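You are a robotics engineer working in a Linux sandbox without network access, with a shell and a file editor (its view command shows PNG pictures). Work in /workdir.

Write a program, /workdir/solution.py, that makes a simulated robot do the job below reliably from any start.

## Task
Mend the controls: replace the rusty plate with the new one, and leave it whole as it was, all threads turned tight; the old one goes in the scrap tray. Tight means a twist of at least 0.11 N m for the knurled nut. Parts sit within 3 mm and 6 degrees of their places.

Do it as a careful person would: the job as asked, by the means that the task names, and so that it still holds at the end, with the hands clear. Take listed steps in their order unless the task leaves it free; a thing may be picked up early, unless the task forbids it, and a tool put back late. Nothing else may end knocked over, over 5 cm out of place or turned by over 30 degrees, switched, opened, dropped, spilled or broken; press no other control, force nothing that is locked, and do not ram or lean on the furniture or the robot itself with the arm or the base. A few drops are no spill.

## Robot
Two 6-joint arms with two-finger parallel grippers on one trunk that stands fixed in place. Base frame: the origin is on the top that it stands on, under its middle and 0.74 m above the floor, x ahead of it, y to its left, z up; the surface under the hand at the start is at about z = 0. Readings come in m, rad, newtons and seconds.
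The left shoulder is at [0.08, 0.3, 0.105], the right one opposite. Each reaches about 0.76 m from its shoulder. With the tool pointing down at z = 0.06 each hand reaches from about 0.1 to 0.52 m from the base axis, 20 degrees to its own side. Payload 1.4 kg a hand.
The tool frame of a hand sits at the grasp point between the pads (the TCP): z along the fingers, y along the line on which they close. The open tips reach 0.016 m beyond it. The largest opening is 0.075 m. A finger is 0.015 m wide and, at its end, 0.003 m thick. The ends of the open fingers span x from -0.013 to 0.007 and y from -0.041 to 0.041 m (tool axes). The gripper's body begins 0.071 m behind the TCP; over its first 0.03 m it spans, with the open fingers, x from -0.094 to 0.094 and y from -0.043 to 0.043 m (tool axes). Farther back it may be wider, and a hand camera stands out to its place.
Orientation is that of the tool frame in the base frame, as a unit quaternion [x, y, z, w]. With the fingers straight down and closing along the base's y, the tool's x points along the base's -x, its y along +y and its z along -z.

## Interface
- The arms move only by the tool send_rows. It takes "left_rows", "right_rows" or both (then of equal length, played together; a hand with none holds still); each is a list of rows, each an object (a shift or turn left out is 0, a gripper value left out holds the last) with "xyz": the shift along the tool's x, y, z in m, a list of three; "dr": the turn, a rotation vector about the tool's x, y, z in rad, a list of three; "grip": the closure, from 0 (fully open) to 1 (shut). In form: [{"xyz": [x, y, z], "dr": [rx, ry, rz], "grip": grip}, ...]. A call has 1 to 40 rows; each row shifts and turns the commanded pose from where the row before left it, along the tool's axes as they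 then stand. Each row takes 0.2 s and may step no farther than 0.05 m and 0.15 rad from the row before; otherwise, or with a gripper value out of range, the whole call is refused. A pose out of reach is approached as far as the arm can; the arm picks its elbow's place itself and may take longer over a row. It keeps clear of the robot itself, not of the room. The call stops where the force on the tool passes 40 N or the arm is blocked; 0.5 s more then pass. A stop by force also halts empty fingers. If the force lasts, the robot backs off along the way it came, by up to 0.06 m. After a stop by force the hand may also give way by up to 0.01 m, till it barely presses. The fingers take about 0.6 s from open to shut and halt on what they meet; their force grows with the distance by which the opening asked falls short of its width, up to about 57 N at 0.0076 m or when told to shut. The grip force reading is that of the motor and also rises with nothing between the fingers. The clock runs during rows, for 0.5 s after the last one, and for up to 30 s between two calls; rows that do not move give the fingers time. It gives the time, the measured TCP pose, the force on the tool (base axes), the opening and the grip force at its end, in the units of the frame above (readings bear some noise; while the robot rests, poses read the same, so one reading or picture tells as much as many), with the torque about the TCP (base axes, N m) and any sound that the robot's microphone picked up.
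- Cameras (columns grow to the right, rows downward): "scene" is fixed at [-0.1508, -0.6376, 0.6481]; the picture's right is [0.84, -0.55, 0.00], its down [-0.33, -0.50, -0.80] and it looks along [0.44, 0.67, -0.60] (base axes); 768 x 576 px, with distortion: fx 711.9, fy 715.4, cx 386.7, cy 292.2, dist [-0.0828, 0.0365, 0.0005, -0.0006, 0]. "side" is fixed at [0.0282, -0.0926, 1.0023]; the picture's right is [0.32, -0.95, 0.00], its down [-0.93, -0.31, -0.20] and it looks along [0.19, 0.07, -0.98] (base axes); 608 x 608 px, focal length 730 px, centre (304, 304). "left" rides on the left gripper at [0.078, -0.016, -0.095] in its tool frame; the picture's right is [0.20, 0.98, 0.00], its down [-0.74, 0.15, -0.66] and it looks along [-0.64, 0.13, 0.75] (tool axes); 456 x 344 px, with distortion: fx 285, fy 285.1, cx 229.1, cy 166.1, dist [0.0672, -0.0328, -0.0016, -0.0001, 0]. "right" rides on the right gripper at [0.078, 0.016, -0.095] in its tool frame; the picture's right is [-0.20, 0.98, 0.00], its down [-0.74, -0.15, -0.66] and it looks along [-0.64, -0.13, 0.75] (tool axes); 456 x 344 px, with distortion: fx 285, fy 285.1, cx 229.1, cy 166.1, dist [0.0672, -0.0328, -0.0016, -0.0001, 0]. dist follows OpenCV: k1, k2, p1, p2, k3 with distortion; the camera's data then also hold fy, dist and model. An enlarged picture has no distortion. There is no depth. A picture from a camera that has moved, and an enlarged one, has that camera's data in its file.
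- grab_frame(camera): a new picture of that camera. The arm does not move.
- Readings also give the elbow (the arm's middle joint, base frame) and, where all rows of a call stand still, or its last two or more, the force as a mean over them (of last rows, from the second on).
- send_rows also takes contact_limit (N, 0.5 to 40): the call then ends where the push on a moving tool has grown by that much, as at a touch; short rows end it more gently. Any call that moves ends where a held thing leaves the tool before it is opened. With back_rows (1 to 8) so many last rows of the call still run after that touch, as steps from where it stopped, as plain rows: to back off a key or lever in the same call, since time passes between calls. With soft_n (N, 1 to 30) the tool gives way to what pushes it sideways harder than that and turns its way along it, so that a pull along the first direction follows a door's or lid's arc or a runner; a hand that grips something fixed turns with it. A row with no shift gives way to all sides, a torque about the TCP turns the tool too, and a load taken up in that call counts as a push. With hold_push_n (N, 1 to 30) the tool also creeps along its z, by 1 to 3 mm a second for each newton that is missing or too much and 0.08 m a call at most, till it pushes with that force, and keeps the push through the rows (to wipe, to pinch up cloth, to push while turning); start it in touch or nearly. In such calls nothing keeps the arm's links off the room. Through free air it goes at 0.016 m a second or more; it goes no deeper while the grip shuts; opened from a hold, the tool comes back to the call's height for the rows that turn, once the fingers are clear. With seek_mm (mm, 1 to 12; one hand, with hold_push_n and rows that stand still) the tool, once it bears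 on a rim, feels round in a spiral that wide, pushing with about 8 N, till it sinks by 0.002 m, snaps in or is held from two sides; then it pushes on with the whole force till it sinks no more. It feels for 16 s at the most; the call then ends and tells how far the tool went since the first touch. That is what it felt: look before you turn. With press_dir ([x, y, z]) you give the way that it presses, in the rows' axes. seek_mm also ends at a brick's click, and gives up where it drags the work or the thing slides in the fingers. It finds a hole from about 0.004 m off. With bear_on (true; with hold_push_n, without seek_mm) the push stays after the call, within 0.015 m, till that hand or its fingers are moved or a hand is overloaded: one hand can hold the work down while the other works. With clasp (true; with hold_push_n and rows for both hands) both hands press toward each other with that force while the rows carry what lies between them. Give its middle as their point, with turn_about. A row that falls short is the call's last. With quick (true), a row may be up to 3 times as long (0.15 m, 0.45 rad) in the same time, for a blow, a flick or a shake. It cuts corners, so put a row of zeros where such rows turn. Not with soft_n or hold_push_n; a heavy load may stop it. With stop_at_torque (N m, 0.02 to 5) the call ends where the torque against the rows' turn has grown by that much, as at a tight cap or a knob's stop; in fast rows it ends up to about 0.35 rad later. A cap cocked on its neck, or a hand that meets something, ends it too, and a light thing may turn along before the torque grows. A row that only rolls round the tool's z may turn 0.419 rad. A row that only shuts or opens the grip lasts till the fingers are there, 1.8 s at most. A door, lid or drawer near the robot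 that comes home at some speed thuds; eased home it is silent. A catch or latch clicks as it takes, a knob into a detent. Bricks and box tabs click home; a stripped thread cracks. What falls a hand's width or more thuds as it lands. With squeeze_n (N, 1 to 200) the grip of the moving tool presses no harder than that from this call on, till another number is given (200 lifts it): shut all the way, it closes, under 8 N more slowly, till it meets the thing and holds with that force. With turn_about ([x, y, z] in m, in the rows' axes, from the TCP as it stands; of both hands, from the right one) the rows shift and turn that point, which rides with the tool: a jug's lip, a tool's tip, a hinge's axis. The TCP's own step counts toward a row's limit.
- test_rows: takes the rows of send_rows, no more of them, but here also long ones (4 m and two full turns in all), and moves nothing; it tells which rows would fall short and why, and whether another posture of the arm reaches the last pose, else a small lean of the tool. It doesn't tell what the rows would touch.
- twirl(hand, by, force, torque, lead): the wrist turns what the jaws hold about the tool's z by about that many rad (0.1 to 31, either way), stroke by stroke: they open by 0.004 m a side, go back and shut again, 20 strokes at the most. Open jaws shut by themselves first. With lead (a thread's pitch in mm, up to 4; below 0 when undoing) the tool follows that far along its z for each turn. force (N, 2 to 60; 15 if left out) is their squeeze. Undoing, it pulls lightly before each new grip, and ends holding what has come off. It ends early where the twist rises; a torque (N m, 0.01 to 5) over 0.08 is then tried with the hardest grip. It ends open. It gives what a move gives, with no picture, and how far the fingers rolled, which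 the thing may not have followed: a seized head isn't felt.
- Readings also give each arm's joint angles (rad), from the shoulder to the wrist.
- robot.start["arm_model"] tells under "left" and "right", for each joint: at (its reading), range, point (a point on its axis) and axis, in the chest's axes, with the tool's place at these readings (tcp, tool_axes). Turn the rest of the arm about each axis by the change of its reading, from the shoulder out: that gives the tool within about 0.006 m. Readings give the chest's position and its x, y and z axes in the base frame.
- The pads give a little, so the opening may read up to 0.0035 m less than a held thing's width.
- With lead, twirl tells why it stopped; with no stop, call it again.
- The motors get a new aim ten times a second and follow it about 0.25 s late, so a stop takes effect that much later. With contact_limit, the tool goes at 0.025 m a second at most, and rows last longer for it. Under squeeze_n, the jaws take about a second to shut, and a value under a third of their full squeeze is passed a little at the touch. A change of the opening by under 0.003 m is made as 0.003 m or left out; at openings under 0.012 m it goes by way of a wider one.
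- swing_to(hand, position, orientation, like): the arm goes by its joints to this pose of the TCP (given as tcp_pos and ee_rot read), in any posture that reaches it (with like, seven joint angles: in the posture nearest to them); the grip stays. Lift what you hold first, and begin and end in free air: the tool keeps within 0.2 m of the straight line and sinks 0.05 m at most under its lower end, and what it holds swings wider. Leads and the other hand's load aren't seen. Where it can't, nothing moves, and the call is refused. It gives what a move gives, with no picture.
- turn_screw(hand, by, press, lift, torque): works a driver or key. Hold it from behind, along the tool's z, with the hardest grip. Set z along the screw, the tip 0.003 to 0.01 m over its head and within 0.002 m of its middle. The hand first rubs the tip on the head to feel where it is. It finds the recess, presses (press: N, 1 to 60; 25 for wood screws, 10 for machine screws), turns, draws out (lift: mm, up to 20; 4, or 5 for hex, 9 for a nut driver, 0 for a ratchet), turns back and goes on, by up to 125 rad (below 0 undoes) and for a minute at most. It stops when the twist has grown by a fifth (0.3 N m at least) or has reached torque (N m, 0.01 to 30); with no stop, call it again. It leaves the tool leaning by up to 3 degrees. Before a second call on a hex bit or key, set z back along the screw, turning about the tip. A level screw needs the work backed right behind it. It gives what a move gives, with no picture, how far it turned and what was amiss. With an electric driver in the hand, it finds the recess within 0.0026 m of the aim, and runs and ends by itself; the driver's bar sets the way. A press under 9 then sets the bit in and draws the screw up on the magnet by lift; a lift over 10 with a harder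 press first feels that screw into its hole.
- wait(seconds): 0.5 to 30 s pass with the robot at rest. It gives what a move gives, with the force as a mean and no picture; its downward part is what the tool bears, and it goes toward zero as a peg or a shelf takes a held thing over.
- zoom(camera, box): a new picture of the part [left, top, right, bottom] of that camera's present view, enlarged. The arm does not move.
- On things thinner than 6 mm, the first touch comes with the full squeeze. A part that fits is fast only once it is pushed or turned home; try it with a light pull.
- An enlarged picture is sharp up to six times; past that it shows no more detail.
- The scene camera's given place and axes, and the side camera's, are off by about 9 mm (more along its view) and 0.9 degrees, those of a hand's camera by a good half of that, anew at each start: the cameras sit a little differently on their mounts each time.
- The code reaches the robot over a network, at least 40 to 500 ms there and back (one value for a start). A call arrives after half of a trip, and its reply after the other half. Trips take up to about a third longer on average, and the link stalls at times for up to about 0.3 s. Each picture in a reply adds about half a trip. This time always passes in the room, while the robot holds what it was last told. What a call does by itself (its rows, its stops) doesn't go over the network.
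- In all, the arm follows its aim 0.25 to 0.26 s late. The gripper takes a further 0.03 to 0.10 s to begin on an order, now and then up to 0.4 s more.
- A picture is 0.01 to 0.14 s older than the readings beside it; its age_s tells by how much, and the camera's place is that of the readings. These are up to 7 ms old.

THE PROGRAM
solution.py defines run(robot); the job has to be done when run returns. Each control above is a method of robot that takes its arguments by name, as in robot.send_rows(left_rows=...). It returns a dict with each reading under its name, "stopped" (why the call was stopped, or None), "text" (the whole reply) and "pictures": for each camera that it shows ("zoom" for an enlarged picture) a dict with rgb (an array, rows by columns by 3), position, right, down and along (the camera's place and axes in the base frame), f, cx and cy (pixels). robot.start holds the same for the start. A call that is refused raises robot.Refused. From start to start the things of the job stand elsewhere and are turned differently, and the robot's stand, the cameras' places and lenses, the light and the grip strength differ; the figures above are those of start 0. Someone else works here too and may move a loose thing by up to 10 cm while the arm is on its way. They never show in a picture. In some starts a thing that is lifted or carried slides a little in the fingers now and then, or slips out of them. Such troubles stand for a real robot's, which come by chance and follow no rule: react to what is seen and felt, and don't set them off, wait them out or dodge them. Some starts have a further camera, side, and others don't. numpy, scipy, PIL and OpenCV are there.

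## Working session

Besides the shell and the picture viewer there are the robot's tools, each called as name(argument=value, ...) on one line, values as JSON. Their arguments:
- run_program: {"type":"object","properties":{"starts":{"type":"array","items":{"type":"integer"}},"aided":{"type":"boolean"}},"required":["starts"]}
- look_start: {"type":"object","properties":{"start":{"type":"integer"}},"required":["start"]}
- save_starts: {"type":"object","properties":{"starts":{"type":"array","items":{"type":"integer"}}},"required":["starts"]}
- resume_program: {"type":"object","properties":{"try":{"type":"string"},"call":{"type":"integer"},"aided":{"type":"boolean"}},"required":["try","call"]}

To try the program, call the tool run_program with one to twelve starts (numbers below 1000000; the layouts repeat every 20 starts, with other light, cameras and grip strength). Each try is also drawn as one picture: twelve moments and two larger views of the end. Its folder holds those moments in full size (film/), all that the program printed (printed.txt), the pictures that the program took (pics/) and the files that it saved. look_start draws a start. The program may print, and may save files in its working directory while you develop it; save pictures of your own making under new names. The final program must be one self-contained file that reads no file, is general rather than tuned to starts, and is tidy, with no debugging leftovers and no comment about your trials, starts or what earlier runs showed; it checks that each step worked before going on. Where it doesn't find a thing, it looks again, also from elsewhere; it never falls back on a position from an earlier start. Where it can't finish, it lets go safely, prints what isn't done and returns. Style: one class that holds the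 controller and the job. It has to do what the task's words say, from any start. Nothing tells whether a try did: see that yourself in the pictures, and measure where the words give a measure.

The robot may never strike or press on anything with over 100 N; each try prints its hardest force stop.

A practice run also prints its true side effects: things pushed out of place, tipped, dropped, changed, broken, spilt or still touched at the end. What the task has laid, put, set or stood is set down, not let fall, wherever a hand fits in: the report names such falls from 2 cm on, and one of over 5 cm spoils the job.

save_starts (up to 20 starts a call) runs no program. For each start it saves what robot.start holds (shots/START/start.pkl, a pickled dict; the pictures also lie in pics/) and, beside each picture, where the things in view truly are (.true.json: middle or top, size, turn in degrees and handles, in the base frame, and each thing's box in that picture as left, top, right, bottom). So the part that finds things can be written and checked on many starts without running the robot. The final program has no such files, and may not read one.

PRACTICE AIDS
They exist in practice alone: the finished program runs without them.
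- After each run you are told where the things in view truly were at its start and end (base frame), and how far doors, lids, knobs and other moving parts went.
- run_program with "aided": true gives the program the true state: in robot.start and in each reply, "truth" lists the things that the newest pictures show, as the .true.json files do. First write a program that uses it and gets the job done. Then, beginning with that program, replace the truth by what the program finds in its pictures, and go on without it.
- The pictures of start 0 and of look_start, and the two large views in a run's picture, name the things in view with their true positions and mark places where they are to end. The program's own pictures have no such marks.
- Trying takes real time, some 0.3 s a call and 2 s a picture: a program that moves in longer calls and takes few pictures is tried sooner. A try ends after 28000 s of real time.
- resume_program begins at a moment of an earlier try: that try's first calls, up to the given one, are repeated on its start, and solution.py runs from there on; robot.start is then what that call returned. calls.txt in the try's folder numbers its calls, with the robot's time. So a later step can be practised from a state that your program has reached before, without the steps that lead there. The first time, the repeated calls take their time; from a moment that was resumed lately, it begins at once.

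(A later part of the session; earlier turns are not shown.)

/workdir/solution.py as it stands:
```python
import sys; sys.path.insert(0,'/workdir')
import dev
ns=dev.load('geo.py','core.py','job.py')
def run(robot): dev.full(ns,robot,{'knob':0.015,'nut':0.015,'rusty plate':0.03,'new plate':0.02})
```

run_program(starts=[0,1,3,5,6,7,8,10,11,12,15,19], aided=true)

```text
start 0: the program ran to its end; ended at 1850 s after 982 calls; force stops 1, the hardest at 40 N; side effects: none; picture: runs/042_start0/film.png
truly, at the start (base frame, m): new plate middle [0.272, 0.197, 0.02], turned -127.0 degrees; knurled nut middle [0.232, 0.028, 0.047], turned -90.0 degrees; dome knob middle [0.232, 0.028, 0.062], turned -90.0 degrees; knurled nut middle [0.232, -0.02, 0.047], turned -90.0 degrees; dome knob middle [0.232, -0.02, 0.062], turned -90.0 degrees; knurled nut middle [0.232, -0.068, 0.047], turned -90.0 degrees; dome knob middle [0.232, -0.068, 0.062], turned -90.0 degrees; rusty plate middle [0.232, -0.02, 0.043], turned -90.0 degrees; scrap tray top [0.274, -0.266, 0.004], turned -75.0 degrees; scrap tray middle [0.274, -0.266, 0.014], turned -75.0 degrees; control parts board middle [0.233, 0.225, 0.01], turned -127.0 degrees; control leaflet middle [0.535, -0.07, 0.133], turned -85.0 degrees; yellow patch lead middle [0.353, -0.566, 0.003]; control jig middle [0.232, -0.02, 0.032], turned -90.0 degrees
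truly, at the end (base frame, m): new plate middle [0.231, -0.02, 0.043], turned -91.0 degrees; knurled nut middle [0.232, 0.028, 0.047], turned -53.0 degrees; dome knob middle [0.232, 0.028, 0.062], turned -168.0 degrees; dome knob middle [0.231, -0.02, 0.062], turned -89.0 degrees; knurled nut middle [0.231, -0.068, 0.047], turned -122.0 degrees; dome knob middle [0.231, -0.068, 0.062], turned -22.0 degrees; rusty plate middle [0.279, -0.27, 0.005], turned 105.0 degrees; scrap tray top [0.274, -0.269, 0.004], turned -75.0 degrees; scrap tray middle [0.274, -0.269, 0.014], turned -75.0 degrees; control parts board middle [0.212, 0.247, 0.01], turned -127.0 degrees; carton middle [0.197, 0.61, 0.009], turned 0.0 degrees; blue patch lead middle [0.271, -0.566, 0.003]; red patch lead middle [0.189, -0.567, 0.003]; yellow patch lead middle [0.353, -0.566, 0.003]; carton middle [0.067, 0.61, 0.011], turned 0.0 degrees; control jig middle [0.231, -0.02, 0.032], turned -90.0 degrees
truly, parts that move: shipping box right back ear turns from 90 (shut) to 0 (open) degrees: 0 at the start, 0 to 0 on the way, 0 at the end; shipping box right lid wing turns from 90 (shut) to 0 (open) degrees: 0 at the start, 0 to 0 on the way, 0 at the end; shipping box right side turns from 90 (shut) to 0 (open) degrees: 0 at the start, 0 to 0 on the way, 0 at the end
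DONE t 1849.4 real 1897 cpu 94

start 1: the program ran to its end; ended at 1391 s after 821 calls; force stops 0; side effects: none; picture: runs/042_start1/film.png
truly, at the start (base frame, m): new plate middle [0.286, 0.306, 0.02], turned -99.0 degrees; dome knob middle [0.232, 0.128, 0.062], turned -90.0 degrees; knurled nut middle [0.232, 0.08, 0.047], turned -90.0 degrees; dome knob middle [0.232, 0.08, 0.062], turned -90.0 degrees; knurled nut middle [0.232, 0.032, 0.047], turned -90.0 degrees; dome knob middle [0.232, 0.032, 0.062], turned -90.0 degrees; rusty plate middle [0.232, 0.08, 0.043], turned -90.0 degrees; scrap tray top [0.209, -0.197, 0.004], turned -64.0 degrees; control parts board middle [0.239, 0.313, 0.01], turned -99.0 degrees; yellow patch lead middle [0.353, -0.466, 0.003]; blue patch lead middle [0.271, -0.466, 0.003]; scrap tray middle [0.209, -0.197, 0.014], turned -64.0 degrees; control jig middle [0.232, 0.08, 0.032], turned -90.0 degrees; yellow plug middle [0.373, -0.55, 0.006], turned 65.0 degrees; control leaflet middle [0.491, 0.083, 0.133], turned -82.0 degrees; yellow plug middle [0.333, -0.55, 0.006], turned 96.0 degrees
truly, at the end (base frame, m): new plate middle [0.233, 0.081, 0.043], turned -92.0 degrees; dome knob middle [0.234, 0.129, 0.062], turned -91.0 degrees; knurled nut middle [0.233, 0.081, 0.047], turned -101.0 degrees; dome knob middle [0.233, 0.081, 0.062], turned -89.0 degrees; knurled nut middle [0.232, 0.033, 0.047], turned -108.0 degrees; dome knob middle [0.232, 0.033, 0.062], turned 103.0 degrees; rusty plate middle [0.212, -0.199, 0.005], turned -64.0 degrees; scrap tray top [0.209, -0.197, 0.004], turned -64.0 degrees; control parts board middle [0.239, 0.313, 0.01], turned -99.0 degrees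; red patch lead middle [0.189, -0.467, 0.003]; blue patch lead middle [0.271, -0.466, 0.003]; scrap tray middle [0.209, -0.197, 0.014], turned -64.0 degrees; yellow patch lead middle [0.353, -0.466, 0.003]; red plug middle [0.209, -0.55, 0.006], turned 86.0 degrees; blue plug middle [0.251, -0.55, 0.006], turned 125.0 degrees; blue plug middle [0.291, -0.55, 0.006], turned 87.0 degrees
DONE t 1391.0 real 1646 cpu 53

start 3: the program ran to its end; ended at 1875 s after 1076 calls; force stops 0; side effects: none; picture: runs/042_start3/film.png
truly, at the start (base frame, m): new plate middle [0.339, 0.36, 0.02], turned -83.0 degrees; knurled nut middle [0.282, 0.178, 0.047], turned -90.0 degrees; dome knob middle [0.282, 0.178, 0.062], turned -90.0 degrees; knurled nut middle [0.282, 0.13, 0.047], turned -90.0 degrees; dome knob middle [0.282, 0.13, 0.062], turned -90.0 degrees; knurled nut middle [0.282, 0.082, 0.047], turned -90.0 degrees; dome knob middle [0.282, 0.082, 0.062], turned -90.0 degrees; rusty plate middle [0.282, 0.13, 0.043], turned -90.0 degrees; scrap tray top [0.235, -0.137, 0.004], turned -102.0 degrees; yellow patch lead middle [0.403, -0.416, 0.003]; control parts board middle [0.292, 0.354, 0.01], turned -83.0 degrees; blue patch lead middle [0.321, -0.416, 0.003]; control leaflet middle [0.59, 0.183, 0.133], turned -100.0 degrees; control jig middle [0.282, 0.13, 0.032], turned -90.0 degrees; yellow plug middle [0.383, -0.5, 0.006], turned 96.0 degrees; yellow plug middle [0.423, -0.5, 0.006], turned 65.0 degrees
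truly, at the end (base frame, m): new plate middle [0.283, 0.131, 0.043], turned -92.0 degrees; knurled nut middle [0.284, 0.178, 0.047], turned -109.0 degrees; dome knob middle [0.284, 0.178, 0.062], turned -102.0 degrees; knurled nut middle [0.283, 0.13, 0.047], turned -47.0 degrees; dome knob middle [0.283, 0.13, 0.062], turned -90.0 degrees; knurled nut middle [0.282, 0.082, 0.047], turned -79.0 degrees; dome knob middle [0.282, 0.082, 0.062], turned -123.0 degrees; rusty plate middle [0.239, -0.139, 0.005], turned -103.0 degrees; scrap tray top [0.235, -0.137, 0.004], turned -102.0 degrees; control parts board middle [0.292, 0.354, 0.01], turned -83.0 degrees; red patch lead middle [0.239, -0.417, 0.003]; blue patch lead middle [0.321, -0.416, 0.003]; red plug middle [0.259, -0.5, 0.006], turned 86.0 degrees; blue plug middle [0.301, -0.5, 0.006], turned 125.0 degrees; red plug middle [0.219, -0.5, 0.006], turned 90.0 degrees; yellow patch lead middle [0.403, -0.416, 0.003]
DONE t 1875.2 real 1911 cpu 84

start 5: the program ran to its end; ended at 1648 s after 933 calls; force stops 0; side effects: none; picture: runs/042_start5/film.png
truly, at the start (base frame, m): new plate middle [0.337, 0.251, 0.02], turned -108.0 degrees; knurled nut middle [0.282, 0.078, 0.047], turned -90.0 degrees; dome knob middle [0.282, 0.078, 0.062], turned -90.0 degrees; knurled nut middle [0.282, 0.03, 0.047], turned -90.0 degrees; dome knob middle [0.282, 0.03, 0.062], turned -90.0 degrees; knurled nut middle [0.282, -0.018, 0.047], turned -90.0 degrees; dome knob middle [0.282, -0.018, 0.062], turned -90.0 degrees; rusty plate middle [0.282, 0.03, 0.043], turned -90.0 degrees; scrap tray top [0.255, -0.243, 0.004], turned -75.0 degrees; control parts board middle [0.291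, 0.265, 0.01], turned -108.0 degrees; scrap tray middle [0.255, -0.243, 0.014], turned -75.0 degrees; yellow patch lead middle [0.403, -0.516, 0.003]; blue patch lead middle [0.321, -0.516, 0.003]; red patch lead middle [0.239, -0.517, 0.003]; control jig middle [0.282, 0.03, 0.032], turned -90.0 degrees; control leaflet middle [0.565, 0.017, 0.133], turned -95.0 degrees
truly, at the end (base frame, m): new plate middle [0.282, 0.03, 0.043], turned -90.0 degrees; knurled nut middle [0.282, 0.078, 0.047], turned -23.0 degrees; dome knob middle [0.282, 0.078, 0.062], turned 169.0 degrees; knurled nut middle [0.282, 0.03, 0.047], turned -92.0 degrees; dome knob middle [0.282, 0.03, 0.062], turned -112.0 degrees; knurled nut middle [0.282, -0.018, 0.047], turned 11.0 degrees; dome knob middle [0.282, -0.018, 0.062], turned -33.0 degrees; rusty plate middle [0.257, -0.248, 0.005], turned 106.0 degrees; scrap tray top [0.255, -0.242, 0.004], turned -74.0 degrees; control parts board middle [0.291, 0.265, 0.01], turned -108.0 degrees; scrap tray middle [0.255, -0.242, 0.014], turned -74.0 degrees; red patch lead middle [0.239, -0.517, 0.003]; blue patch lead middle [0.321, -0.516, 0.003]; red plug middle [0.219, -0.6, 0.006], turned 90.0 degrees; red plug middle [0.259, -0.6, 0.006], turned 86.0 degrees; yellow patch lead middle [0.403, -0.516, 0.003]
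truly, parts that move: shipping box right back ear turns from 90 (shut) to 0 (open) degrees: 0 at the start, 0 to 0 on the way, 0 at the end
DONE t 1647.5 real 1763 cpu 66

start 6: the program ran to its end; ended at 744 s after 435 calls; force stops 0; side effects: none; picture: runs/042_start6/film.png
truly, at the start (base frame, m): new plate middle [0.249, 0.334, 0.02], turned -91.0 degrees; dome knob middle [0.232, 0.128, 0.062], turned -90.0 degrees; dome knob middle [0.232, 0.08, 0.062], turned -90.0 degrees; dome knob middle [0.232, 0.032, 0.062], turned -90.0 degrees; rusty plate middle [0.232, 0.08, 0.043], turned -90.0 degrees; scrap tray top [0.183, -0.208, 0.004], turned -95.0 degrees; control parts board middle [0.201, 0.335, 0.01], turned -91.0 degrees; yellow patch lead middle [0.353, -0.466, 0.003]; blue patch lead middle [0.271, -0.466, 0.003]; control jig middle [0.232, 0.08, 0.032], turned -90.0 degrees; scrap tray middle [0.183, -0.208, 0.014], turned -95.0 degrees; yellow plug middle [0.373, -0.55, 0.006], turned 65.0 degrees; yellow plug middle [0.333, -0.55, 0.006], turned 96.0 degrees; red patch lead middle [0.189, -0.467, 0.003]; blue plug middle [0.291, -0.55, 0.006], turned 87.0 degrees; blue plug middle [0.251, -0.55, 0.006], turned 125.0 degrees
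truly, at the end (base frame, m): new plate middle [0.249, 0.334, 0.02], turned -91.0 degrees; knurled nut middle [0.173, 0.128, 0.003], turned 29.0 degrees; dome knob middle [0.31, 0.126, 0.009], turned -126.0 degrees; knurled nut middle [0.152, 0.081, 0.003], turned 13.0 degrees; dome knob middle [0.31, 0.079, 0.009], turned -125.0 degrees; knurled nut middle [0.153, 0.032, 0.003], turned 13.0 degrees; dome knob middle [0.312, 0.031, 0.009], turned -103.0 degrees; rusty plate middle [0.112, -0.144, 0.001], turned -91.0 degrees; scrap tray top [0.179, -0.208, 0.004], turned -95.0 degrees; control parts board middle [0.201, 0.335, 0.01], turned -91.0 degrees; blue patch lead middle [0.271, -0.466, 0.003]; red patch lead middle [0.189, -0.467, 0.003]; yellow patch lead middle [0.353, -0.466, 0.003]; blue plug middle [0.251, -0.55, 0.006], turned 125.0 degrees; blue plug middle [0.291, -0.55, 0.006], turned 87.0 degrees; red plug middle [0.209, -0.55, 0.006], turned 86.0 degrees
FAILED 433
ENDED t 743.9 real 849 cpu 127

start 7: the program ran to its end; ended at 1810 s after 1075 calls; force stops 0; side effects: none; picture: runs/042_start7/film.png
truly, at the start (base frame, m): new plate middle [0.306, 0.212, 0.02], turned -72.0 degrees; knurled nut middle [0.282, -0.022, 0.047], turned -90.0 degrees; dome knob middle [0.282, -0.022, 0.062], turned -90.0 degrees; knurled nut middle [0.282, -0.07, 0.047], turned -90.0 degrees; dome knob middle [0.282, -0.07, 0.062], turned -90.0 degrees; knurled nut middle [0.282, -0.118, 0.047], turned -90.0 degrees; dome knob middle [0.282, -0.118, 0.062], turned -90.0 degrees; rusty plate middle [0.282, -0.07, 0.043], turned -90.0 degrees; scrap tray top [0.281, -0.309, 0.004], turned -104.0 degrees; scrap tray middle [0.281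, -0.309, 0.014], turned -104.0 degrees; control parts board middle [0.26, 0.197, 0.01], turned -72.0 degrees; control jig middle [0.282, -0.07, 0.032], turned -90.0 degrees; control leaflet middle [0.586, -0.031, 0.133], turned -103.0 degrees; yellow patch lead middle [0.403, -0.616, 0.003]; blue patch lead middle [0.321, -0.616, 0.003]; carton middle [0.117, 0.56, 0.011], turned 0.0 degrees
truly, at the end (base frame, m): new plate middle [0.282, -0.069, 0.043], turned -91.0 degrees; knurled nut middle [0.283, -0.022, 0.047], turned -106.0 degrees; dome knob middle [0.283, -0.022, 0.062], turned -45.0 degrees; knurled nut middle [0.282, -0.07, 0.047], turned -107.0 degrees; dome knob middle [0.282, -0.07, 0.062], turned -20.0 degrees; knurled nut middle [0.281, -0.118, 0.047], turned -161.0 degrees; dome knob middle [0.281, -0.118, 0.062], turned -91.0 degrees; rusty plate middle [0.279, -0.312, 0.005], turned -104.0 degrees; scrap tray top [0.281, -0.309, 0.004], turned -104.0 degrees; scrap tray middle [0.281, -0.309, 0.014], turned -104.0 degrees; control parts board middle [0.26, 0.197, 0.01], turned -72.0 degrees; carton middle [0.247, 0.56, 0.009], turned 0.0 degrees; carton middle [0.117, 0.56, 0.011], turned 0.0 degrees; red patch lead middle [0.239, -0.617, 0.003]; blue patch lead middle [0.321, -0.616, 0.003]; yellow patch lead middle [0.403, -0.616, 0.003]
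truly, parts that move: shipping box right back ear turns from 90 (shut) to 0 (open) degrees: 0 at the start, 0 to 0 on the way, 0 at the end; shipping box right side turns from 90 (shut) to 0 (open) degrees: 0 at the start, 0 to 0 on the way, 0 at the end; shipping box right front ear turns from 90 (shut) to 0 (open) degrees: -0 at the start, -0 to -0 on the way, -0 at the end; shipping box right lid wing turns from 90 (shut) to 0 (open) degrees: 0 at the start, 0 to 0 on the way, 0 at the end
DONE t 1809.8 real 2087 cpu 71

start 8: the program ran to its end; ended at 1268 s after 827 calls; force stops 0; side effects: none; picture: runs/042_start8/film.png
truly, at the start (base frame, m): new plate middle [0.291, 0.404, 0.02], turned -59.0 degrees; knurled nut middle [0.282, 0.178, 0.047], turned -90.0 degrees; dome knob middle [0.282, 0.178, 0.062], turned -90.0 degrees; knurled nut middle [0.282, 0.13, 0.047], turned -90.0 degrees; dome knob middle [0.282, 0.13, 0.062], turned -90.0 degrees; knurled nut middle [0.282, 0.082, 0.047], turned -90.0 degrees; dome knob middle [0.282, 0.082, 0.062], turned -90.0 degrees; rusty plate middle [0.282, 0.13, 0.043], turned -90.0 degrees; scrap tray top [0.272, -0.128, 0.004], turned -76.0 degrees; yellow patch lead middle [0.403, -0.416, 0.003]; blue patch lead middle [0.321, -0.416, 0.003]; control leaflet middle [0.549, 0.162, 0.133], turned -81.0 degrees; control parts board middle [0.25, 0.38, 0.01], turned -59.0 degrees; control jig middle [0.282, 0.13, 0.032], turned -90.0 degrees; red patch lead middle [0.239, -0.417, 0.003]; yellow plug middle [0.423, -0.5, 0.006], turned 65.0 degrees
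truly, at the end (base frame, m): new plate middle [0.283, 0.131, 0.043], turned -91.0 degrees; knurled nut middle [0.283, 0.179, 0.047], turned 173.0 degrees; dome knob middle [0.283, 0.179, 0.062], turned 2.0 degrees; knurled nut middle [0.282, 0.131, 0.047], turned -71.0 degrees; dome knob middle [0.282, 0.131, 0.062], turned -91.0 degrees; knurled nut middle [0.282, 0.083, 0.047], turned -97.0 degrees; dome knob middle [0.282, 0.083, 0.062], turned -91.0 degrees; rusty plate middle [0.278, -0.129, 0.005], turned -76.0 degrees; scrap tray top [0.278, -0.127, 0.004], turned -76.0 degrees; control parts board middle [0.25, 0.38, 0.01], turned -59.0 degrees; red patch lead middle [0.239, -0.417, 0.003]; blue patch lead middle [0.321, -0.416, 0.003]; red plug middle [0.259, -0.5, 0.006], turned 86.0 degrees; blue plug middle [0.301, -0.5, 0.006], turned 125.0 degrees; red plug middle [0.219, -0.5, 0.006], turned 90.0 degrees; blue plug middle [0.341, -0.5, 0.006], turned 87.0 degrees
DONE t 1267.7 real 1474 cpu 55

start 10: the program ran to its end; ended at 1336 s after 833 calls; force stops 0; side effects: none; picture: runs/042_start10/film.png
truly, at the start (base frame, m): new plate middle [0.283, 0.343, 0.02], turned -110.0 degrees; knurled nut middle [0.232, 0.178, 0.047], turned -90.0 degrees; dome knob middle [0.232, 0.178, 0.062], turned -90.0 degrees; knurled nut middle [0.232, 0.13, 0.047], turned -90.0 degrees; dome knob middle [0.232, 0.13, 0.062], turned -90.0 degrees; knurled nut middle [0.232, 0.082, 0.047], turned -90.0 degrees; dome knob middle [0.232, 0.082, 0.062], turned -90.0 degrees; rusty plate middle [0.232, 0.13, 0.043], turned -90.0 degrees; scrap tray top [0.193, -0.142, 0.004], turned -93.0 degrees; control leaflet middle [0.5, 0.184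, 0.133], turned -86.0 degrees; yellow patch lead middle [0.353, -0.416, 0.003]; blue patch lead middle [0.271, -0.416, 0.003]; control parts board middle [0.238, 0.359, 0.01], turned -110.0 degrees; blue plug middle [0.291, -0.5, 0.006], turned 87.0 degrees; control jig middle [0.232, 0.13, 0.032], turned -90.0 degrees; red patch lead middle [0.189, -0.417, 0.003]
truly, at the end (base frame, m): new plate middle [0.233, 0.131, 0.043], turned -93.0 degrees; knurled nut middle [0.235, 0.179, 0.047], turned -135.0 degrees; dome knob middle [0.235, 0.179, 0.062], turned -90.0 degrees; knurled nut middle [0.233, 0.131, 0.047], turned -114.0 degrees; dome knob middle [0.233, 0.131, 0.062], turned -7.0 degrees; knurled nut middle [0.232, 0.083, 0.047], turned -137.0 degrees; dome knob middle [0.232, 0.083, 0.062], turned -90.0 degrees; rusty plate middle [0.196, -0.144, 0.005], turned -92.0 degrees; scrap tray top [0.197, -0.142, 0.004], turned -93.0 degrees; control parts board middle [0.238, 0.359, 0.01], turned -110.0 degrees; blue patch lead middle [0.271, -0.416, 0.003]; red patch lead middle [0.189, -0.417, 0.003]; yellow patch lead middle [0.353, -0.416, 0.003]; blue plug middle [0.251, -0.5, 0.006], turned 125.0 degrees; blue plug middle [0.291, -0.5, 0.006], turned 87.0 degrees; red plug middle [0.209, -0.5, 0.006], turned 86.0 degrees
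DONE t 1335.9 real 1605 cpu 55

start 11: the program ran to its end; ended at 1362 s after 797 calls; force stops 0; side effects: none; picture: runs/042_start11/film.png
truly, at the start (base frame, m): new plate middle [0.297, 0.24, 0.02], turned -91.0 degrees; knurled nut middle [0.282, 0.078, 0.047], turned -90.0 degrees; dome knob middle [0.282, 0.078, 0.062], turned -90.0 degrees; knurled nut middle [0.282, 0.03, 0.047], turned -90.0 degrees; dome knob middle [0.282, 0.03, 0.062], turned -90.0 degrees; knurled nut middle [0.282, -0.018, 0.047], turned -90.0 degrees; dome knob middle [0.282, -0.018, 0.062], turned -90.0 degrees; rusty plate middle [0.282, 0.03, 0.043], turned -90.0 degrees; scrap tray middle [0.325, -0.196, 0.014], turned -87.0 degrees; control parts board middle [0.249, 0.241, 0.01], turned -91.0 degrees; yellow patch lead middle [0.403, -0.516, 0.003]; control leaflet middle [0.532, 0.083, 0.133], turned -101.0 degrees; control jig middle [0.282, 0.03, 0.032], turned -90.0 degrees; carton middle [0.247, 0.66, 0.009], turned 0.0 degrees
truly, at the end (base frame, m): new plate middle [0.283, 0.03, 0.043], turned -92.0 degrees; knurled nut middle [0.283, 0.078, 0.047], turned -84.0 degrees; dome knob middle [0.283, 0.078, 0.062], turned -91.0 degrees; knurled nut middle [0.283, 0.03, 0.047], turned 72.0 degrees; dome knob middle [0.283, 0.03, 0.062], turned -92.0 degrees; knurled nut middle [0.282, -0.018, 0.047], turned -59.0 degrees; dome knob middle [0.282, -0.018, 0.062], turned 136.0 degrees; rusty plate middle [0.326, -0.198, 0.005], turned -87.0 degrees; scrap tray top [0.325, -0.196, 0.004], turned -87.0 degrees; control parts board middle [0.249, 0.241, 0.01], turned -91.0 degrees; red patch lead middle [0.239, -0.517, 0.003]; blue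 patch lead middle [0.321, -0.516, 0.003]; scrap tray middle [0.325, -0.196, 0.014], turned -87.0 degrees; yellow patch lead middle [0.403, -0.516, 0.003]; blue plug middle [0.301, -0.6, 0.006], turned 125.0 degrees; blue plug middle [0.341, -0.6, 0.006], turned 87.0 degrees
truly, parts that move: shipping box right back ear turns from 90 (shut) to 0 (open) degrees: 0 at the start, 0 to 0 on the way, 0 at the end; shipping box right side turns from 90 (shut) to 0 (open) degrees: 0 at the start, 0 to 0 on the way, 0 at the end
DONE t 1361.9 real 1491 cpu 40

start 12: the program ran to its end; ended at 1774 s after 986 calls; force stops 0; side effects: none; picture: runs/042_start12/film.png
truly, at the start (base frame, m): new plate middle [0.284, 0.22, 0.02], turned -102.0 degrees; knurled nut middle [0.232, 0.028, 0.047], turned -90.0 degrees; dome knob middle [0.232, 0.028, 0.062], turned -90.0 degrees; knurled nut middle [0.232, -0.02, 0.047], turned -90.0 degrees; dome knob middle [0.232, -0.02, 0.062], turned -90.0 degrees; dome knob middle [0.232, -0.068, 0.062], turned -90.0 degrees; rusty plate middle [0.232, -0.02, 0.043], turned -90.0 degrees; scrap tray top [0.276, -0.256, 0.004], turned -110.0 degrees; scrap tray middle [0.276, -0.256, 0.014], turned -110.0 degrees; control parts board middle [0.237, 0.23, 0.01], turned -102.0 degrees; control leaflet middle [0.523, -0.028, 0.133], turned -88.0 degrees; yellow patch lead middle [0.353, -0.566, 0.003]; blue patch lead middle [0.271, -0.566, 0.003]; control jig middle [0.232, -0.02, 0.032], turned -90.0 degrees; red patch lead middle [0.189, -0.567, 0.003]; carton middle [0.197, 0.61, 0.009], turned 0.0 degrees
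truly, at the end (base frame, m): new plate middle [0.231, -0.02, 0.043], turned -92.0 degrees; knurled nut middle [0.232, 0.028, 0.047], turned -95.0 degrees; dome knob middle [0.313, 0.027, 0.009], turned -102.0 degrees; knurled nut middle [0.231, -0.02, 0.047], turned -126.0 degrees; dome knob middle [0.261, -0.019, 0.036], turned -87.0 degrees; knurled nut middle [0.231, -0.068, 0.047], turned -132.0 degrees; dome knob middle [0.231, -0.068, 0.062], turned -88.0 degrees; rusty plate middle [0.278, -0.253, 0.005], turned -110.0 degrees; scrap tray top [0.276, -0.256, 0.004], turned -110.0 degrees; scrap tray middle [0.276, -0.256, 0.014], turned -110.0 degrees; control parts board middle [0.237, 0.23, 0.01], turned -102.0 degrees; blue patch lead middle [0.271, -0.566, 0.003]; red patch lead middle [0.189, -0.567, 0.003]; yellow patch lead middle [0.353, -0.566, 0.003]; carton middle [0.197, 0.61, 0.009], turned 0.0 degrees; blue plug middle [0.251, -0.65, 0.006], turned 125.0 degrees
truly, parts that move: shipping box right back ear turns from 90 (shut) to 0 (open) degrees: 0 at the start, 0 to 0 on the way, 0 at the end; shipping box right lid wing turns from 90 (shut) to 0 (open) degrees: 0 at the start, 0 to 0 on the way, 0 at the end
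FAILED 984
ENDED t 1773.7 real 1954 cpu 157

start 15: the program ran to its end; ended at 941 s after 622 calls; force stops 0; side effects: cp nut1 on the floor; picture: runs/042_start15/film.png
truly, at the start (base frame, m): new plate middle [0.285, 0.289, 0.02], turned -95.0 degrees; knurled nut middle [0.232, 0.078, 0.047], turned -90.0 degrees; dome knob middle [0.232, 0.078, 0.062], turned -90.0 degrees; knurled nut middle [0.232, 0.03, 0.047], turned -90.0 degrees; dome knob middle [0.232, 0.03, 0.062], turned -90.0 degrees; knurled nut middle [0.232, -0.018, 0.047], turned -90.0 degrees; dome knob middle [0.232, -0.018, 0.062], turned -90.0 degrees; rusty plate middle [0.232, 0.03, 0.043], turned -90.0 degrees; scrap tray top [0.211, -0.206, 0.004], turned -104.0 degrees; control parts board middle [0.237, 0.293, 0.01], turned -95.0 degrees; scrap tray middle [0.211, -0.206, 0.014], turned -104.0 degrees; yellow patch lead middle [0.353, -0.516, 0.003]; blue patch lead middle [0.271, -0.516, 0.003]; control leaflet middle [0.515, 0.008, 0.133], turned -92.0 degrees; red patch lead middle [0.189, -0.517, 0.003]; control jig middle [0.232, 0.03, 0.032], turned -90.0 degrees
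truly, at the end (base frame, m): new plate middle [0.232, 0.03, 0.043], turned -91.0 degrees; knurled nut middle [0.232, 0.078, 0.047], turned -85.0 degrees; dome knob middle [0.311, 0.079, 0.009], turned -124.0 degrees; dome knob middle [0.311, 0.03, 0.009], turned -102.0 degrees; knurled nut middle [0.173, -0.023, 0.003], turned 53.0 degrees; dome knob middle [0.313, -0.016, 0.009], turned -78.0 degrees; rusty plate middle [0.213, -0.203, 0.005], turned -104.0 degrees; scrap tray top [0.211, -0.206, 0.004], turned -104.0 degrees; control parts board middle [0.237, 0.293, 0.01], turned -95.0 degrees; blue patch lead middle [0.271, -0.516, 0.003]; red patch lead middle [0.189, -0.517, 0.003]; scrap tray middle [0.211, -0.206, 0.014], turned -104.0 degrees; yellow patch lead middle [0.353, -0.516, 0.003]; blue plug middle [0.291, -0.6, 0.006], turned 87.0 degrees; yellow plug middle [0.333, -0.6, 0.006], turned 96.0 degrees; yellow plug middle [0.373, -0.6, 0.006], turned 65.0 degrees
truly, parts that move: shipping box right lid wing turns from 90 (shut) to 0 (open) degrees: 0 at the start, 0 to 0 on the way, 0 at the end; shipping box right side turns from 90 (shut) to 0 (open) degrees: 0 at the start, 0 to 0 on the way, 0 at the end
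FAILED 620
ENDED t 940.5 real 1066 cpu 88

start 19: the program ran to its end; ended at 1763 s after 1043 calls; force stops 0; side effects: none; picture: runs/042_start19/film.png
truly, at the start (base frame, m): new plate middle [0.252, 0.256, 0.02], turned -97.0 degrees; knurled nut middle [0.232, 0.078, 0.047], turned -90.0 degrees; dome knob middle [0.232, 0.078, 0.062], turned -90.0 degrees; knurled nut middle [0.232, 0.03, 0.047], turned -90.0 degrees; dome knob middle [0.232, 0.03, 0.062], turned -90.0 degrees; knurled nut middle [0.232, -0.018, 0.047], turned -90.0 degrees; dome knob middle [0.232, -0.018, 0.062], turned -90.0 degrees; rusty plate middle [0.232, 0.03, 0.043], turned -90.0 degrees; scrap tray top [0.258, -0.235, 0.004], turned -106.0 degrees; scrap tray middle [0.258, -0.235, 0.014], turned -106.0 degrees; control parts board middle [0.204, 0.262, 0.01], turned -97.0 degrees; yellow patch lead middle [0.353, -0.516, 0.003]; blue patch lead middle [0.271, -0.516, 0.003]; control leaflet middle [0.52, 0.026, 0.133], turned -87.0 degrees; red patch lead middle [0.189, -0.517, 0.003]; yellow plug middle [0.373, -0.6, 0.006], turned 65.0 degrees
truly, at the end (base frame, m): new plate middle [0.233, 0.03, 0.043], turned -91.0 degrees; knurled nut middle [0.234, 0.078, 0.047], turned -123.0 degrees; dome knob middle [0.234, 0.078, 0.062], turned -90.0 degrees; knurled nut middle [0.233, 0.03, 0.047], turned -68.0 degrees; dome knob middle [0.233, 0.03, 0.062], turned -89.0 degrees; knurled nut middle [0.233, -0.018, 0.047], turned -104.0 degrees; dome knob middle [0.233, -0.018, 0.062], turned -90.0 degrees; rusty plate middle [0.263, -0.234, 0.005], turned -106.0 degrees; scrap tray top [0.263, -0.237, 0.004], turned -106.0 degrees; scrap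 tray middle [0.263, -0.237, 0.014], turned -106.0 degrees; control parts board middle [0.204, 0.262, 0.01], turned -97.0 degrees; red patch lead middle [0.189, -0.517, 0.003]; blue patch lead middle [0.271, -0.516, 0.003]; yellow patch lead middle [0.353, -0.516, 0.003]; red plug middle [0.209, -0.6, 0.006], turned 86.0 degrees; blue plug middle [0.251, -0.6, 0.006], turned 125.0 degrees
truly, parts that move: shipping box right back ear turns from 90 (shut) to 0 (open) degrees: 0 at the start, 0 to 0 on the way, 0 at the end
DONE t 1763.1 real 2039 cpu 74
```

```bash
cd /workdir && python3 build.py && wc -l solution.py && sed -n 1,330p solution.py
```

```text
1687 lines
1687 solution.py
"""Replace the rusty control plate: knobs and nuts off, plates swapped, nuts and knobs on again."""
from contextlib import suppress
from itertools import product
from types import SimpleNamespace

import cv2
import numpy as np
from scipy.spatial import ConvexHull
from scipy.spatial.transform import Rotation

MM = 0.001
SIDE = {"left": 1, "right": -1}
OTHER = {"left": "right", "right": "left"}
JOINTS = [0, 1, 3, 4, 5, 6]      # the readings that belong to joints which move
SHOULDER = (0.06, 0.3)           # the upright axis of the left arm
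ROLL = 1.95                      # how far the tool turns either way from facing away from the shoulder
TURNS = np.array([0, 1, -1, 2, -2, 3, -3, 4, -4, 5, -5]) * ROLL / 5
LEANS = np.linspace(-0.76, 0.76, 39)
TRIM = np.r_[[20 * MM] * 3, [0.12] * 3]    # how far a command may lead the soft arm to bring it home
OPEN = 75 * MM
TIP = 16 * MM                    # from the TCP to the ends of the fingers

# The jig's frame lies on the table under the middle post, with y along the row of posts.
POSTS = (48 * MM, 0.0, -48 * MM)
PLATE_SEAT = 42 * MM
NUT_SEAT = 44 * MM
KNOB_SEAT = 52 * MM
BUSH_TOP = 51 * MM
SHAFT_TOP = 63 * MM
TRAY_FLOOR = 4 * MM
PITCH = 0.75 * MM
THREAD = 4.7 * MM                # how far a nut rises from its seat till it is free
TIGHT = 0.14                     # N m, with a margin for what the motors misjudge
CELL = 1.5 * MM                  # the grid on which pictures are searched
CLEAR = 95 * MM                  # a TCP height at which fingers and their load pass over the jig


# ---------------------------------------------------------------- poses

def pose(position=(0, 0, 0), rotation=(0, 0, 0)):
    """A 4x4 pose from a position and a rotation vector or matrix."""
    result = np.eye(4)
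    rotation = np.asarray(rotation, float)
    result[:3, :3] = rotation if rotation.ndim == 2 else cv2.Rodrigues(rotation)[0]
    result[:3, 3] = position
    return result


def inverse(frame):
    return pose(-frame[:3, :3].T @ frame[:3, 3], frame[:3, :3].T)


def apply(frame, points):
    return np.asarray(points, float) @ frame[:3, :3].T + frame[:3, 3]


def twist(frame):
    """Position and rotation vector of a pose, as six numbers."""
    return np.r_[frame[:3, 3], Rotation.from_matrix(frame[:3, :3]).as_rotvec()]


def gap(start, end):
    """Shift and turn from one pose to another, in the axes that both are given in."""
    turn = Rotation.from_matrix(end[:3, :3] @ start[:3, :3].T).as_rotvec()
    return np.r_[end[:3, 3] - start[:3, 3], turn]


def lever(arm):
    """Takes a small shift and turn at one point to those at another, which lies arm away."""
    result = np.eye(6)
    result[:3, 3:] = np.cross(np.eye(3), arm).T
    return result


def heading(frame):
    """Turn about the vertical, read from the y axis, for an upright thing or a lowered tool."""
    return float(np.arctan2(-frame[0, 1], frame[1, 1]))


def tilt(frame):
    return float(np.arccos(np.clip(frame[2, 2], -1, 1)))


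def upright(position, yaw=0.0):
    return pose(position, (0, 0, yaw))


def pointing_down(position, yaw):
    return upright(position, yaw) @ pose(rotation=(0, np.pi, 0))


def leaning(frame, lean):
    """The tool, turned from a pose about its y axis, with the lowest point of its fingertips at that pose's origin."""
    lowest = (np.interp(lean, (-0.3, 0, 0.3), (6.6 * MM, 0, -4.1 * MM)), 0, TIP)
    return frame @ pose(rotation=(0, lean, 0)) @ inverse(pose(lowest))


def raised(frame, height):
    return pose((0, 0, height)) @ frame


def wrap(angle, period=2 * np.pi):
    return (angle + period / 2) % period - period / 2


# ---------------------------------------------------------------- shapes
# A solid is the convex hull of its vertices, grown by a radius. Its channel names the picture
# channel that is higher inside its outline than outside; without one it only hides other solids.

def solid(vertices, channel=None, radius=0.0):
    return SimpleNamespace(vertices=np.asarray(vertices, float), channel=channel, radius=radius)


def block(size_x, size_y, foot, top, channel=None, radius=0.0):
    x, y = size_x / 2 - radius, size_y / 2 - radius
    corners = [(i * x, j * y, z) for i in (-1, 1) for j in (-1, 1) for z in (foot + radius, top - radius)]
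    return solid(corners, channel, radius)


def turned(profile, channel=None, centres=((0, 0),)):
    """A round solid from (radius, height) pairs in mm; with more centres, the hull of all."""
    angle = np.linspace(0, 2 * np.pi, 32, endpoint=False)
    rings = [np.c_[x + r * np.cos(angle), y + r * np.sin(angle), np.full(32, z)]
             for x, y in centres for r, z in profile]
    return solid(np.concatenate(rings) * MM, channel)


def placed(shape, frame, tracked=True):
    return solid(apply(frame, shape.vertices), shape.channel if tracked else None, shape.radius)


def fingertips(width):
    tip = np.array([(6.6, 2.95, 14.9), (6.6, 2, 16), (-4.1, 2.95, 16), (6.2, -0.1, 15.4), (-4.1, -0.1, 15.4),
                    (6.5, -0.1, -2), (-20.1, -0.1, -2), (6.5, 6.05, -2)]) * MM
    return [solid((tip + (0, width / 2, 0)) * (1, side, 1), "dark") for side in (-1, 1)]


def gripper(width):
    root = np.array([(x, y, z) for z, near, far, thick in ((-1, 7, -20, 6.5), (-68, 16, -60, 24))
                     for x in (near, far) for y in (0, thick)]) * MM
    roots = [solid((root + (0, width / 2, 0)) * (1, side, 1)) for side in (-1, 1)]
    return fingertips(width) + roots + [block(44 * MM, 90 * MM, -100 * MM, -71 * MM)]


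def hand_points(width, opening):
    """Points on the fingers, from an opening down to a width, and a little ahead of the gripper's body."""
    levels = np.array([16, 12, 7, 2, -4, -12, -22, -33, -45, -56])
    near, far, thick = (np.interp(levels, (-56, -45, -2, 16), sizes)
                        for sizes in ((15, 13, 7, 6.6), (-94, -60, -20, -4.1), (24, 19, 6, 3)))
    x, y = np.linspace(near, far, 12), np.linspace(width / 2 / MM + 2, opening / 2 / MM + thick, 3)
    fingers = np.stack(np.broadcast_arrays(x[:, None], np.r_[y, -y][None], levels), -1).reshape(-1, 3)
    body = list(product(np.linspace(-94, 94, 25), np.linspace(-43, 43, 11), [-62]))
    return np.r_[fingers, body] * MM


def relief(solids):
    """A function that gives the height of some solids, or of the table, under each of some points."""
    hulls = [(ConvexHull(shape.vertices[:, :2]).equations, shape.radius + 1.5 * MM,
              shape.vertices[:, 2].max() + shape.radius) for shape in solids]
    return lambda points: np.max([top * ((points[:, :2] @ sides[:, :2].T + sides[:, 2]).max(1) < margin)
                                  for sides, margin, top in hulls], 0)


JIG_BASE = block(90.2 * MM, 200 * MM, 1.6 * MM, 13 * MM, "dark", 1.4 * MM)
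JIG_BLOCK = block(63.6 * MM, 159.5 * MM, 13 * MM, 26.2 * MM, "warm", 0.5 * MM)
JIG_WIRING = placed(block(16 * MM, 116 * MM, 28 * MM, 40 * MM), pose((21 * MM, 0, 0)))
POT = turned([(12, 26), (12, 42)])
BUSH = turned([(4.7, 44), (4.7, 51)], "brass")
SHAFT = turned([(3, 51), (3, 62), (2, 63)])
PLATE = turned([(16.7, 0), (16.7, 2)], "any", [(0, -63), (0, 63)])
NUT = turned([(7.9, 0), (7.9, 6)], "brass")
KNOB = turned([(9.2, 0), (9.2, 14.5), (8.5, 16.3), (6.5, 17.8), (3.5, 18.7), (0.5, 19)], "black")
BORE = turned([(3, 0)], "dark")
TRAY = turned([(6, 0), (11, 28)], "red", list(product((-39, 39), (-94, 94))))
TRAY_WALLS = [placed(block(size_x * MM, size_y * MM, 0, 28 * MM), pose((side * x * MM, side * y * MM, 0)))
              for size_x, size_y, x, y in ((8, 210, 46, 0), (100, 8, 0, 101)) for side in (-1, 1)]


def holes(part, frame):
    """What shows of a part's holes, given its pose in the camera; of a plate's, near rims above and far ones below."""
    eye = inverse(frame)[:3, 3]
    if "plate" in part.kind:
        ring = turned([(5.3, 0)]).vertices[:, :2]
        return [solid(np.c_[ring + (0, y), 2 * MM * (ring @ (eye[:2] - (0, y)) > 0)], "any") for y in POSTS]
    return [BORE] if part.kind == "knob" and eye[2] < -0.25 * np.linalg.norm(eye) else []


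# How each kind of part is taken, in mm and N: the openings at which it is held, the opening to come down with,
# how far the tips go past its middle, by how much they may be stopped short of that, and the squeeze.
# Round parts also have the tilts, in degrees, at which they come to rest.
KINDS = {
    "knob": dict(shape=KNOB, widths=(16.5, 20.5), opening=38, depth=8, give=6, squeeze=45, tilts=(0, 90, 141, 180)),
    "nut": dict(shape=NUT, widths=(13, 16.7), opening=30, depth=3, give=2, squeeze=35, tilts=(0, 45, 90)),
    "new plate": dict(shape=PLATE, widths=(29, 36), opening=52, depth=6, give=5.5, squeeze=35),
    "rusty plate": dict(shape=PLATE, widths=(29, 36), opening=52, depth=6, give=5.5, squeeze=35),
    "tray": dict(shape=TRAY),
}


def make_part(kind, post=None, fitted=False):
    """A part is fitted to the jig, or held with a grip, or loose at a frame, which is a guess unless it was seen.

    The spin of a round part is how far it is turned in that frame or grip from the way in which it was fitted.
    """
    part = SimpleNamespace(kind=kind, post=post, fitted=fitted, frame=None, seen=False, missed=False,
                           grip=None, spin=0.0, **KINDS[kind])
    for name in KINDS[kind].keys() & {"widths", "opening", "depth", "give"}:
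        setattr(part, name, np.multiply(KINDS[kind][name], MM))
    part.size = np.ptp(part.shape.vertices, axis=0)
    part.middle = part.size * (0, 0, 0.5)
    part.round = "tilts" in KINDS[kind]
    return part


def flipped(part, frame):
    """The pose of a part that is turned over about its middle."""
    return frame @ pose(part.middle, (0, np.pi, 0)) @ pose(-part.middle)


def resting_poses(part):
    """The ways in which a round part can lie, each with its middle at the origin."""
    return [upright((0, 0, 0), np.radians(azimuth)) @ pose(rotation=(0, np.radians(angle), 0)) @ pose(-part.middle)
            for angle in part.tilts for azimuth in (range(0, 360, 10) if angle % 180 else [0])]


# ---------------------------------------------------------------- pictures

def table_colour(colour):
    """The colour that most of a picture has, dark things left out."""
    pixels = colour[::4, ::4].reshape(-1, 3) + 1
    pixels = pixels[pixels.mean(1) > 0.5 * np.percentile(pixels.mean(1), 70)]
    common = np.median(pixels, 0)
    for _ in range(4):
        ratio = np.log(pixels / common)
        odd = np.ptp(ratio, axis=1) + np.abs(ratio.mean(1)) / 5
        common = np.median(pixels[odd <= np.median(odd)], 0)
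    return common


def make_view(picture, white=None):
    """An undistorted picture with the colour channels in which outlines are sought; the grey table serves as white."""
    rgb, focal = picture["rgb"], picture["f"]
    centre = np.array([picture["cx"], picture["cy"]]) - 0.5
    if "dist" in picture:
        ideal = np.array([[focal, 0, centre[0]], [0, focal, centre[1]], [0, 0, 1]])
        actual = ideal.copy()
        actual[1, 1] = picture["fy"]
        maps = cv2.initUndistortRectifyMap(actual, np.array(picture["dist"], float), None, ideal,
                                           rgb.shape[1::-1], cv2.CV_32FC1)
        rgb = cv2.remap(rgb, *maps, cv2.INTER_CUBIC, borderMode=cv2.BORDER_REPLICATE)
    colour = rgb.astype(np.float32)
    if white is None:
        white = table_colour(colour)
    red, green, blue = np.moveaxis(colour / white, 2, 0)
    third = (red + green + blue) / 3 + 0.05
    channels = {"light": np.log(third), "warm": (red - blue) / third,
                "brass": (green - blue) / third, "red": (red - green) / third}
    channels["dark"] = -channels["light"]
    channels["black"] = channels["dark"] / 2 - channels["warm"]
    channels["any"] = np.dstack([channels["light"], channels["warm"], channels["red"]])
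    axes = np.stack([picture["right"], picture["down"], picture["along"]], 1)
    return SimpleNamespace(rgb=rgb, colour=colour, focal=focal, centre=centre, white=white, channels=channels,
                           size=np.array(rgb.shape[1::-1]), hidden=np.zeros(rgb.shape[:2], np.uint8),
                           camera=pose(picture["position"], Rotation.from_matrix(axes).as_matrix()))


def project(view, points):
    return points[..., :2] / points[..., 2:] * view.focal + view.centre


def inside(view, pixels, margin=4):
    return ((pixels > margin) & (pixels < view.size - 1 - margin)).all(-1)


def sample(image, pixels):
    flat = pixels.reshape(-1, *pixels.shape[-2:]).astype(np.float32)
    values = cv2.remap(image, flat[..., 0], flat[..., 1], cv2.INTER_LINEAR, borderMode=cv2.BORDER_REPLICATE)
    return values.reshape(pixels.shape[:-1] + image.shape[2:])


def paint(view, mask, shape, frame, margin):
    """Mark the pixels that a solid covers, given its pose in the camera, and a margin in m."""
    points = apply(frame, shape.vertices)
    if points[:, 2].max() < 0.01:
        return
    points[:, 2] = np.maximum(points[:, 2], 0.004)
    pixels = np.clip(project(view, points), -8000, 8000).astype(np.float32)
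    hull = cv2.convexHull(pixels).round().astype(np.int32)
    border = (margin + shape.radius) * view.focal / max(points[:, 2].max(), 0.1)
    cv2.fillConvexPoly(mask, hull, 1)
    cv2.polylines(mask, [hull], True, 1, int(2 * border + 1))


def outline(view, shape, frame, step):
    """Points along a solid's outline, in the camera's frame, and their outward normals in the picture."""
    points = apply(frame, shape.vertices)
    if points[:, 2].min() < 0.01:
        return np.zeros((0, 3)), np.zeros((0, 2))
    pixels = project(view, points)
    first = cv2.convexHull(pixels.astype(np.float32), returnPoints=False)[:, 0]
    second = np.roll(first, -1)
    sides = pixels[second] - pixels[first]
    lengths = np.linalg.norm(sides, axis=1)
    run = np.r_[0, np.cumsum(lengths)]
    stations = np.arange(step / 2, run[-1], step)
    side = np.searchsorted(run, stations) - 1
    share = ((stations - run[side]) / lengths[side])[:, None]
    start, end = points[first[side]], points[second[side]]
    share = share * start[:, 2:] / (share * start[:, 2:] + (1 - share) * end[:, 2:])
    found = start + share * (end - start)
    normals = np.c_[sides[side, 1], -sides[side, 0]] / lengths[side, None]
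    outward = np.c_[normals, -(normals * found[:, :2]).sum(1) / found[:, 2]]
    return found + shape.radius * outward / np.linalg.norm(outward, axis=1)[:, None], normals


def visible_outlines(view, solids, frame, step, clip=True):
    """(channel, points, normals) of each tracked solid, where no solid before it in the list hides it."""
    mask = view.hidden.copy() if clip else np.zeros_like(view.hidden)
    result = []
    for shape in solids:
        if shape.channel:
            points, normals = outline(view, shape, frame, step)
            pixels = project(view, points)
            shown = inside(view, pixels)
            keep = shown.copy() if clip else np.ones(len(points), bool)
            columns, rows = pixels[shown].round().astype(int).T
            keep[shown] = mask[rows, columns] == 0
            if keep.any():
                result.append((shape.channel, points[keep], normals[keep]))
        paint(view, mask, shape, frame, 0.8 * MM)
```

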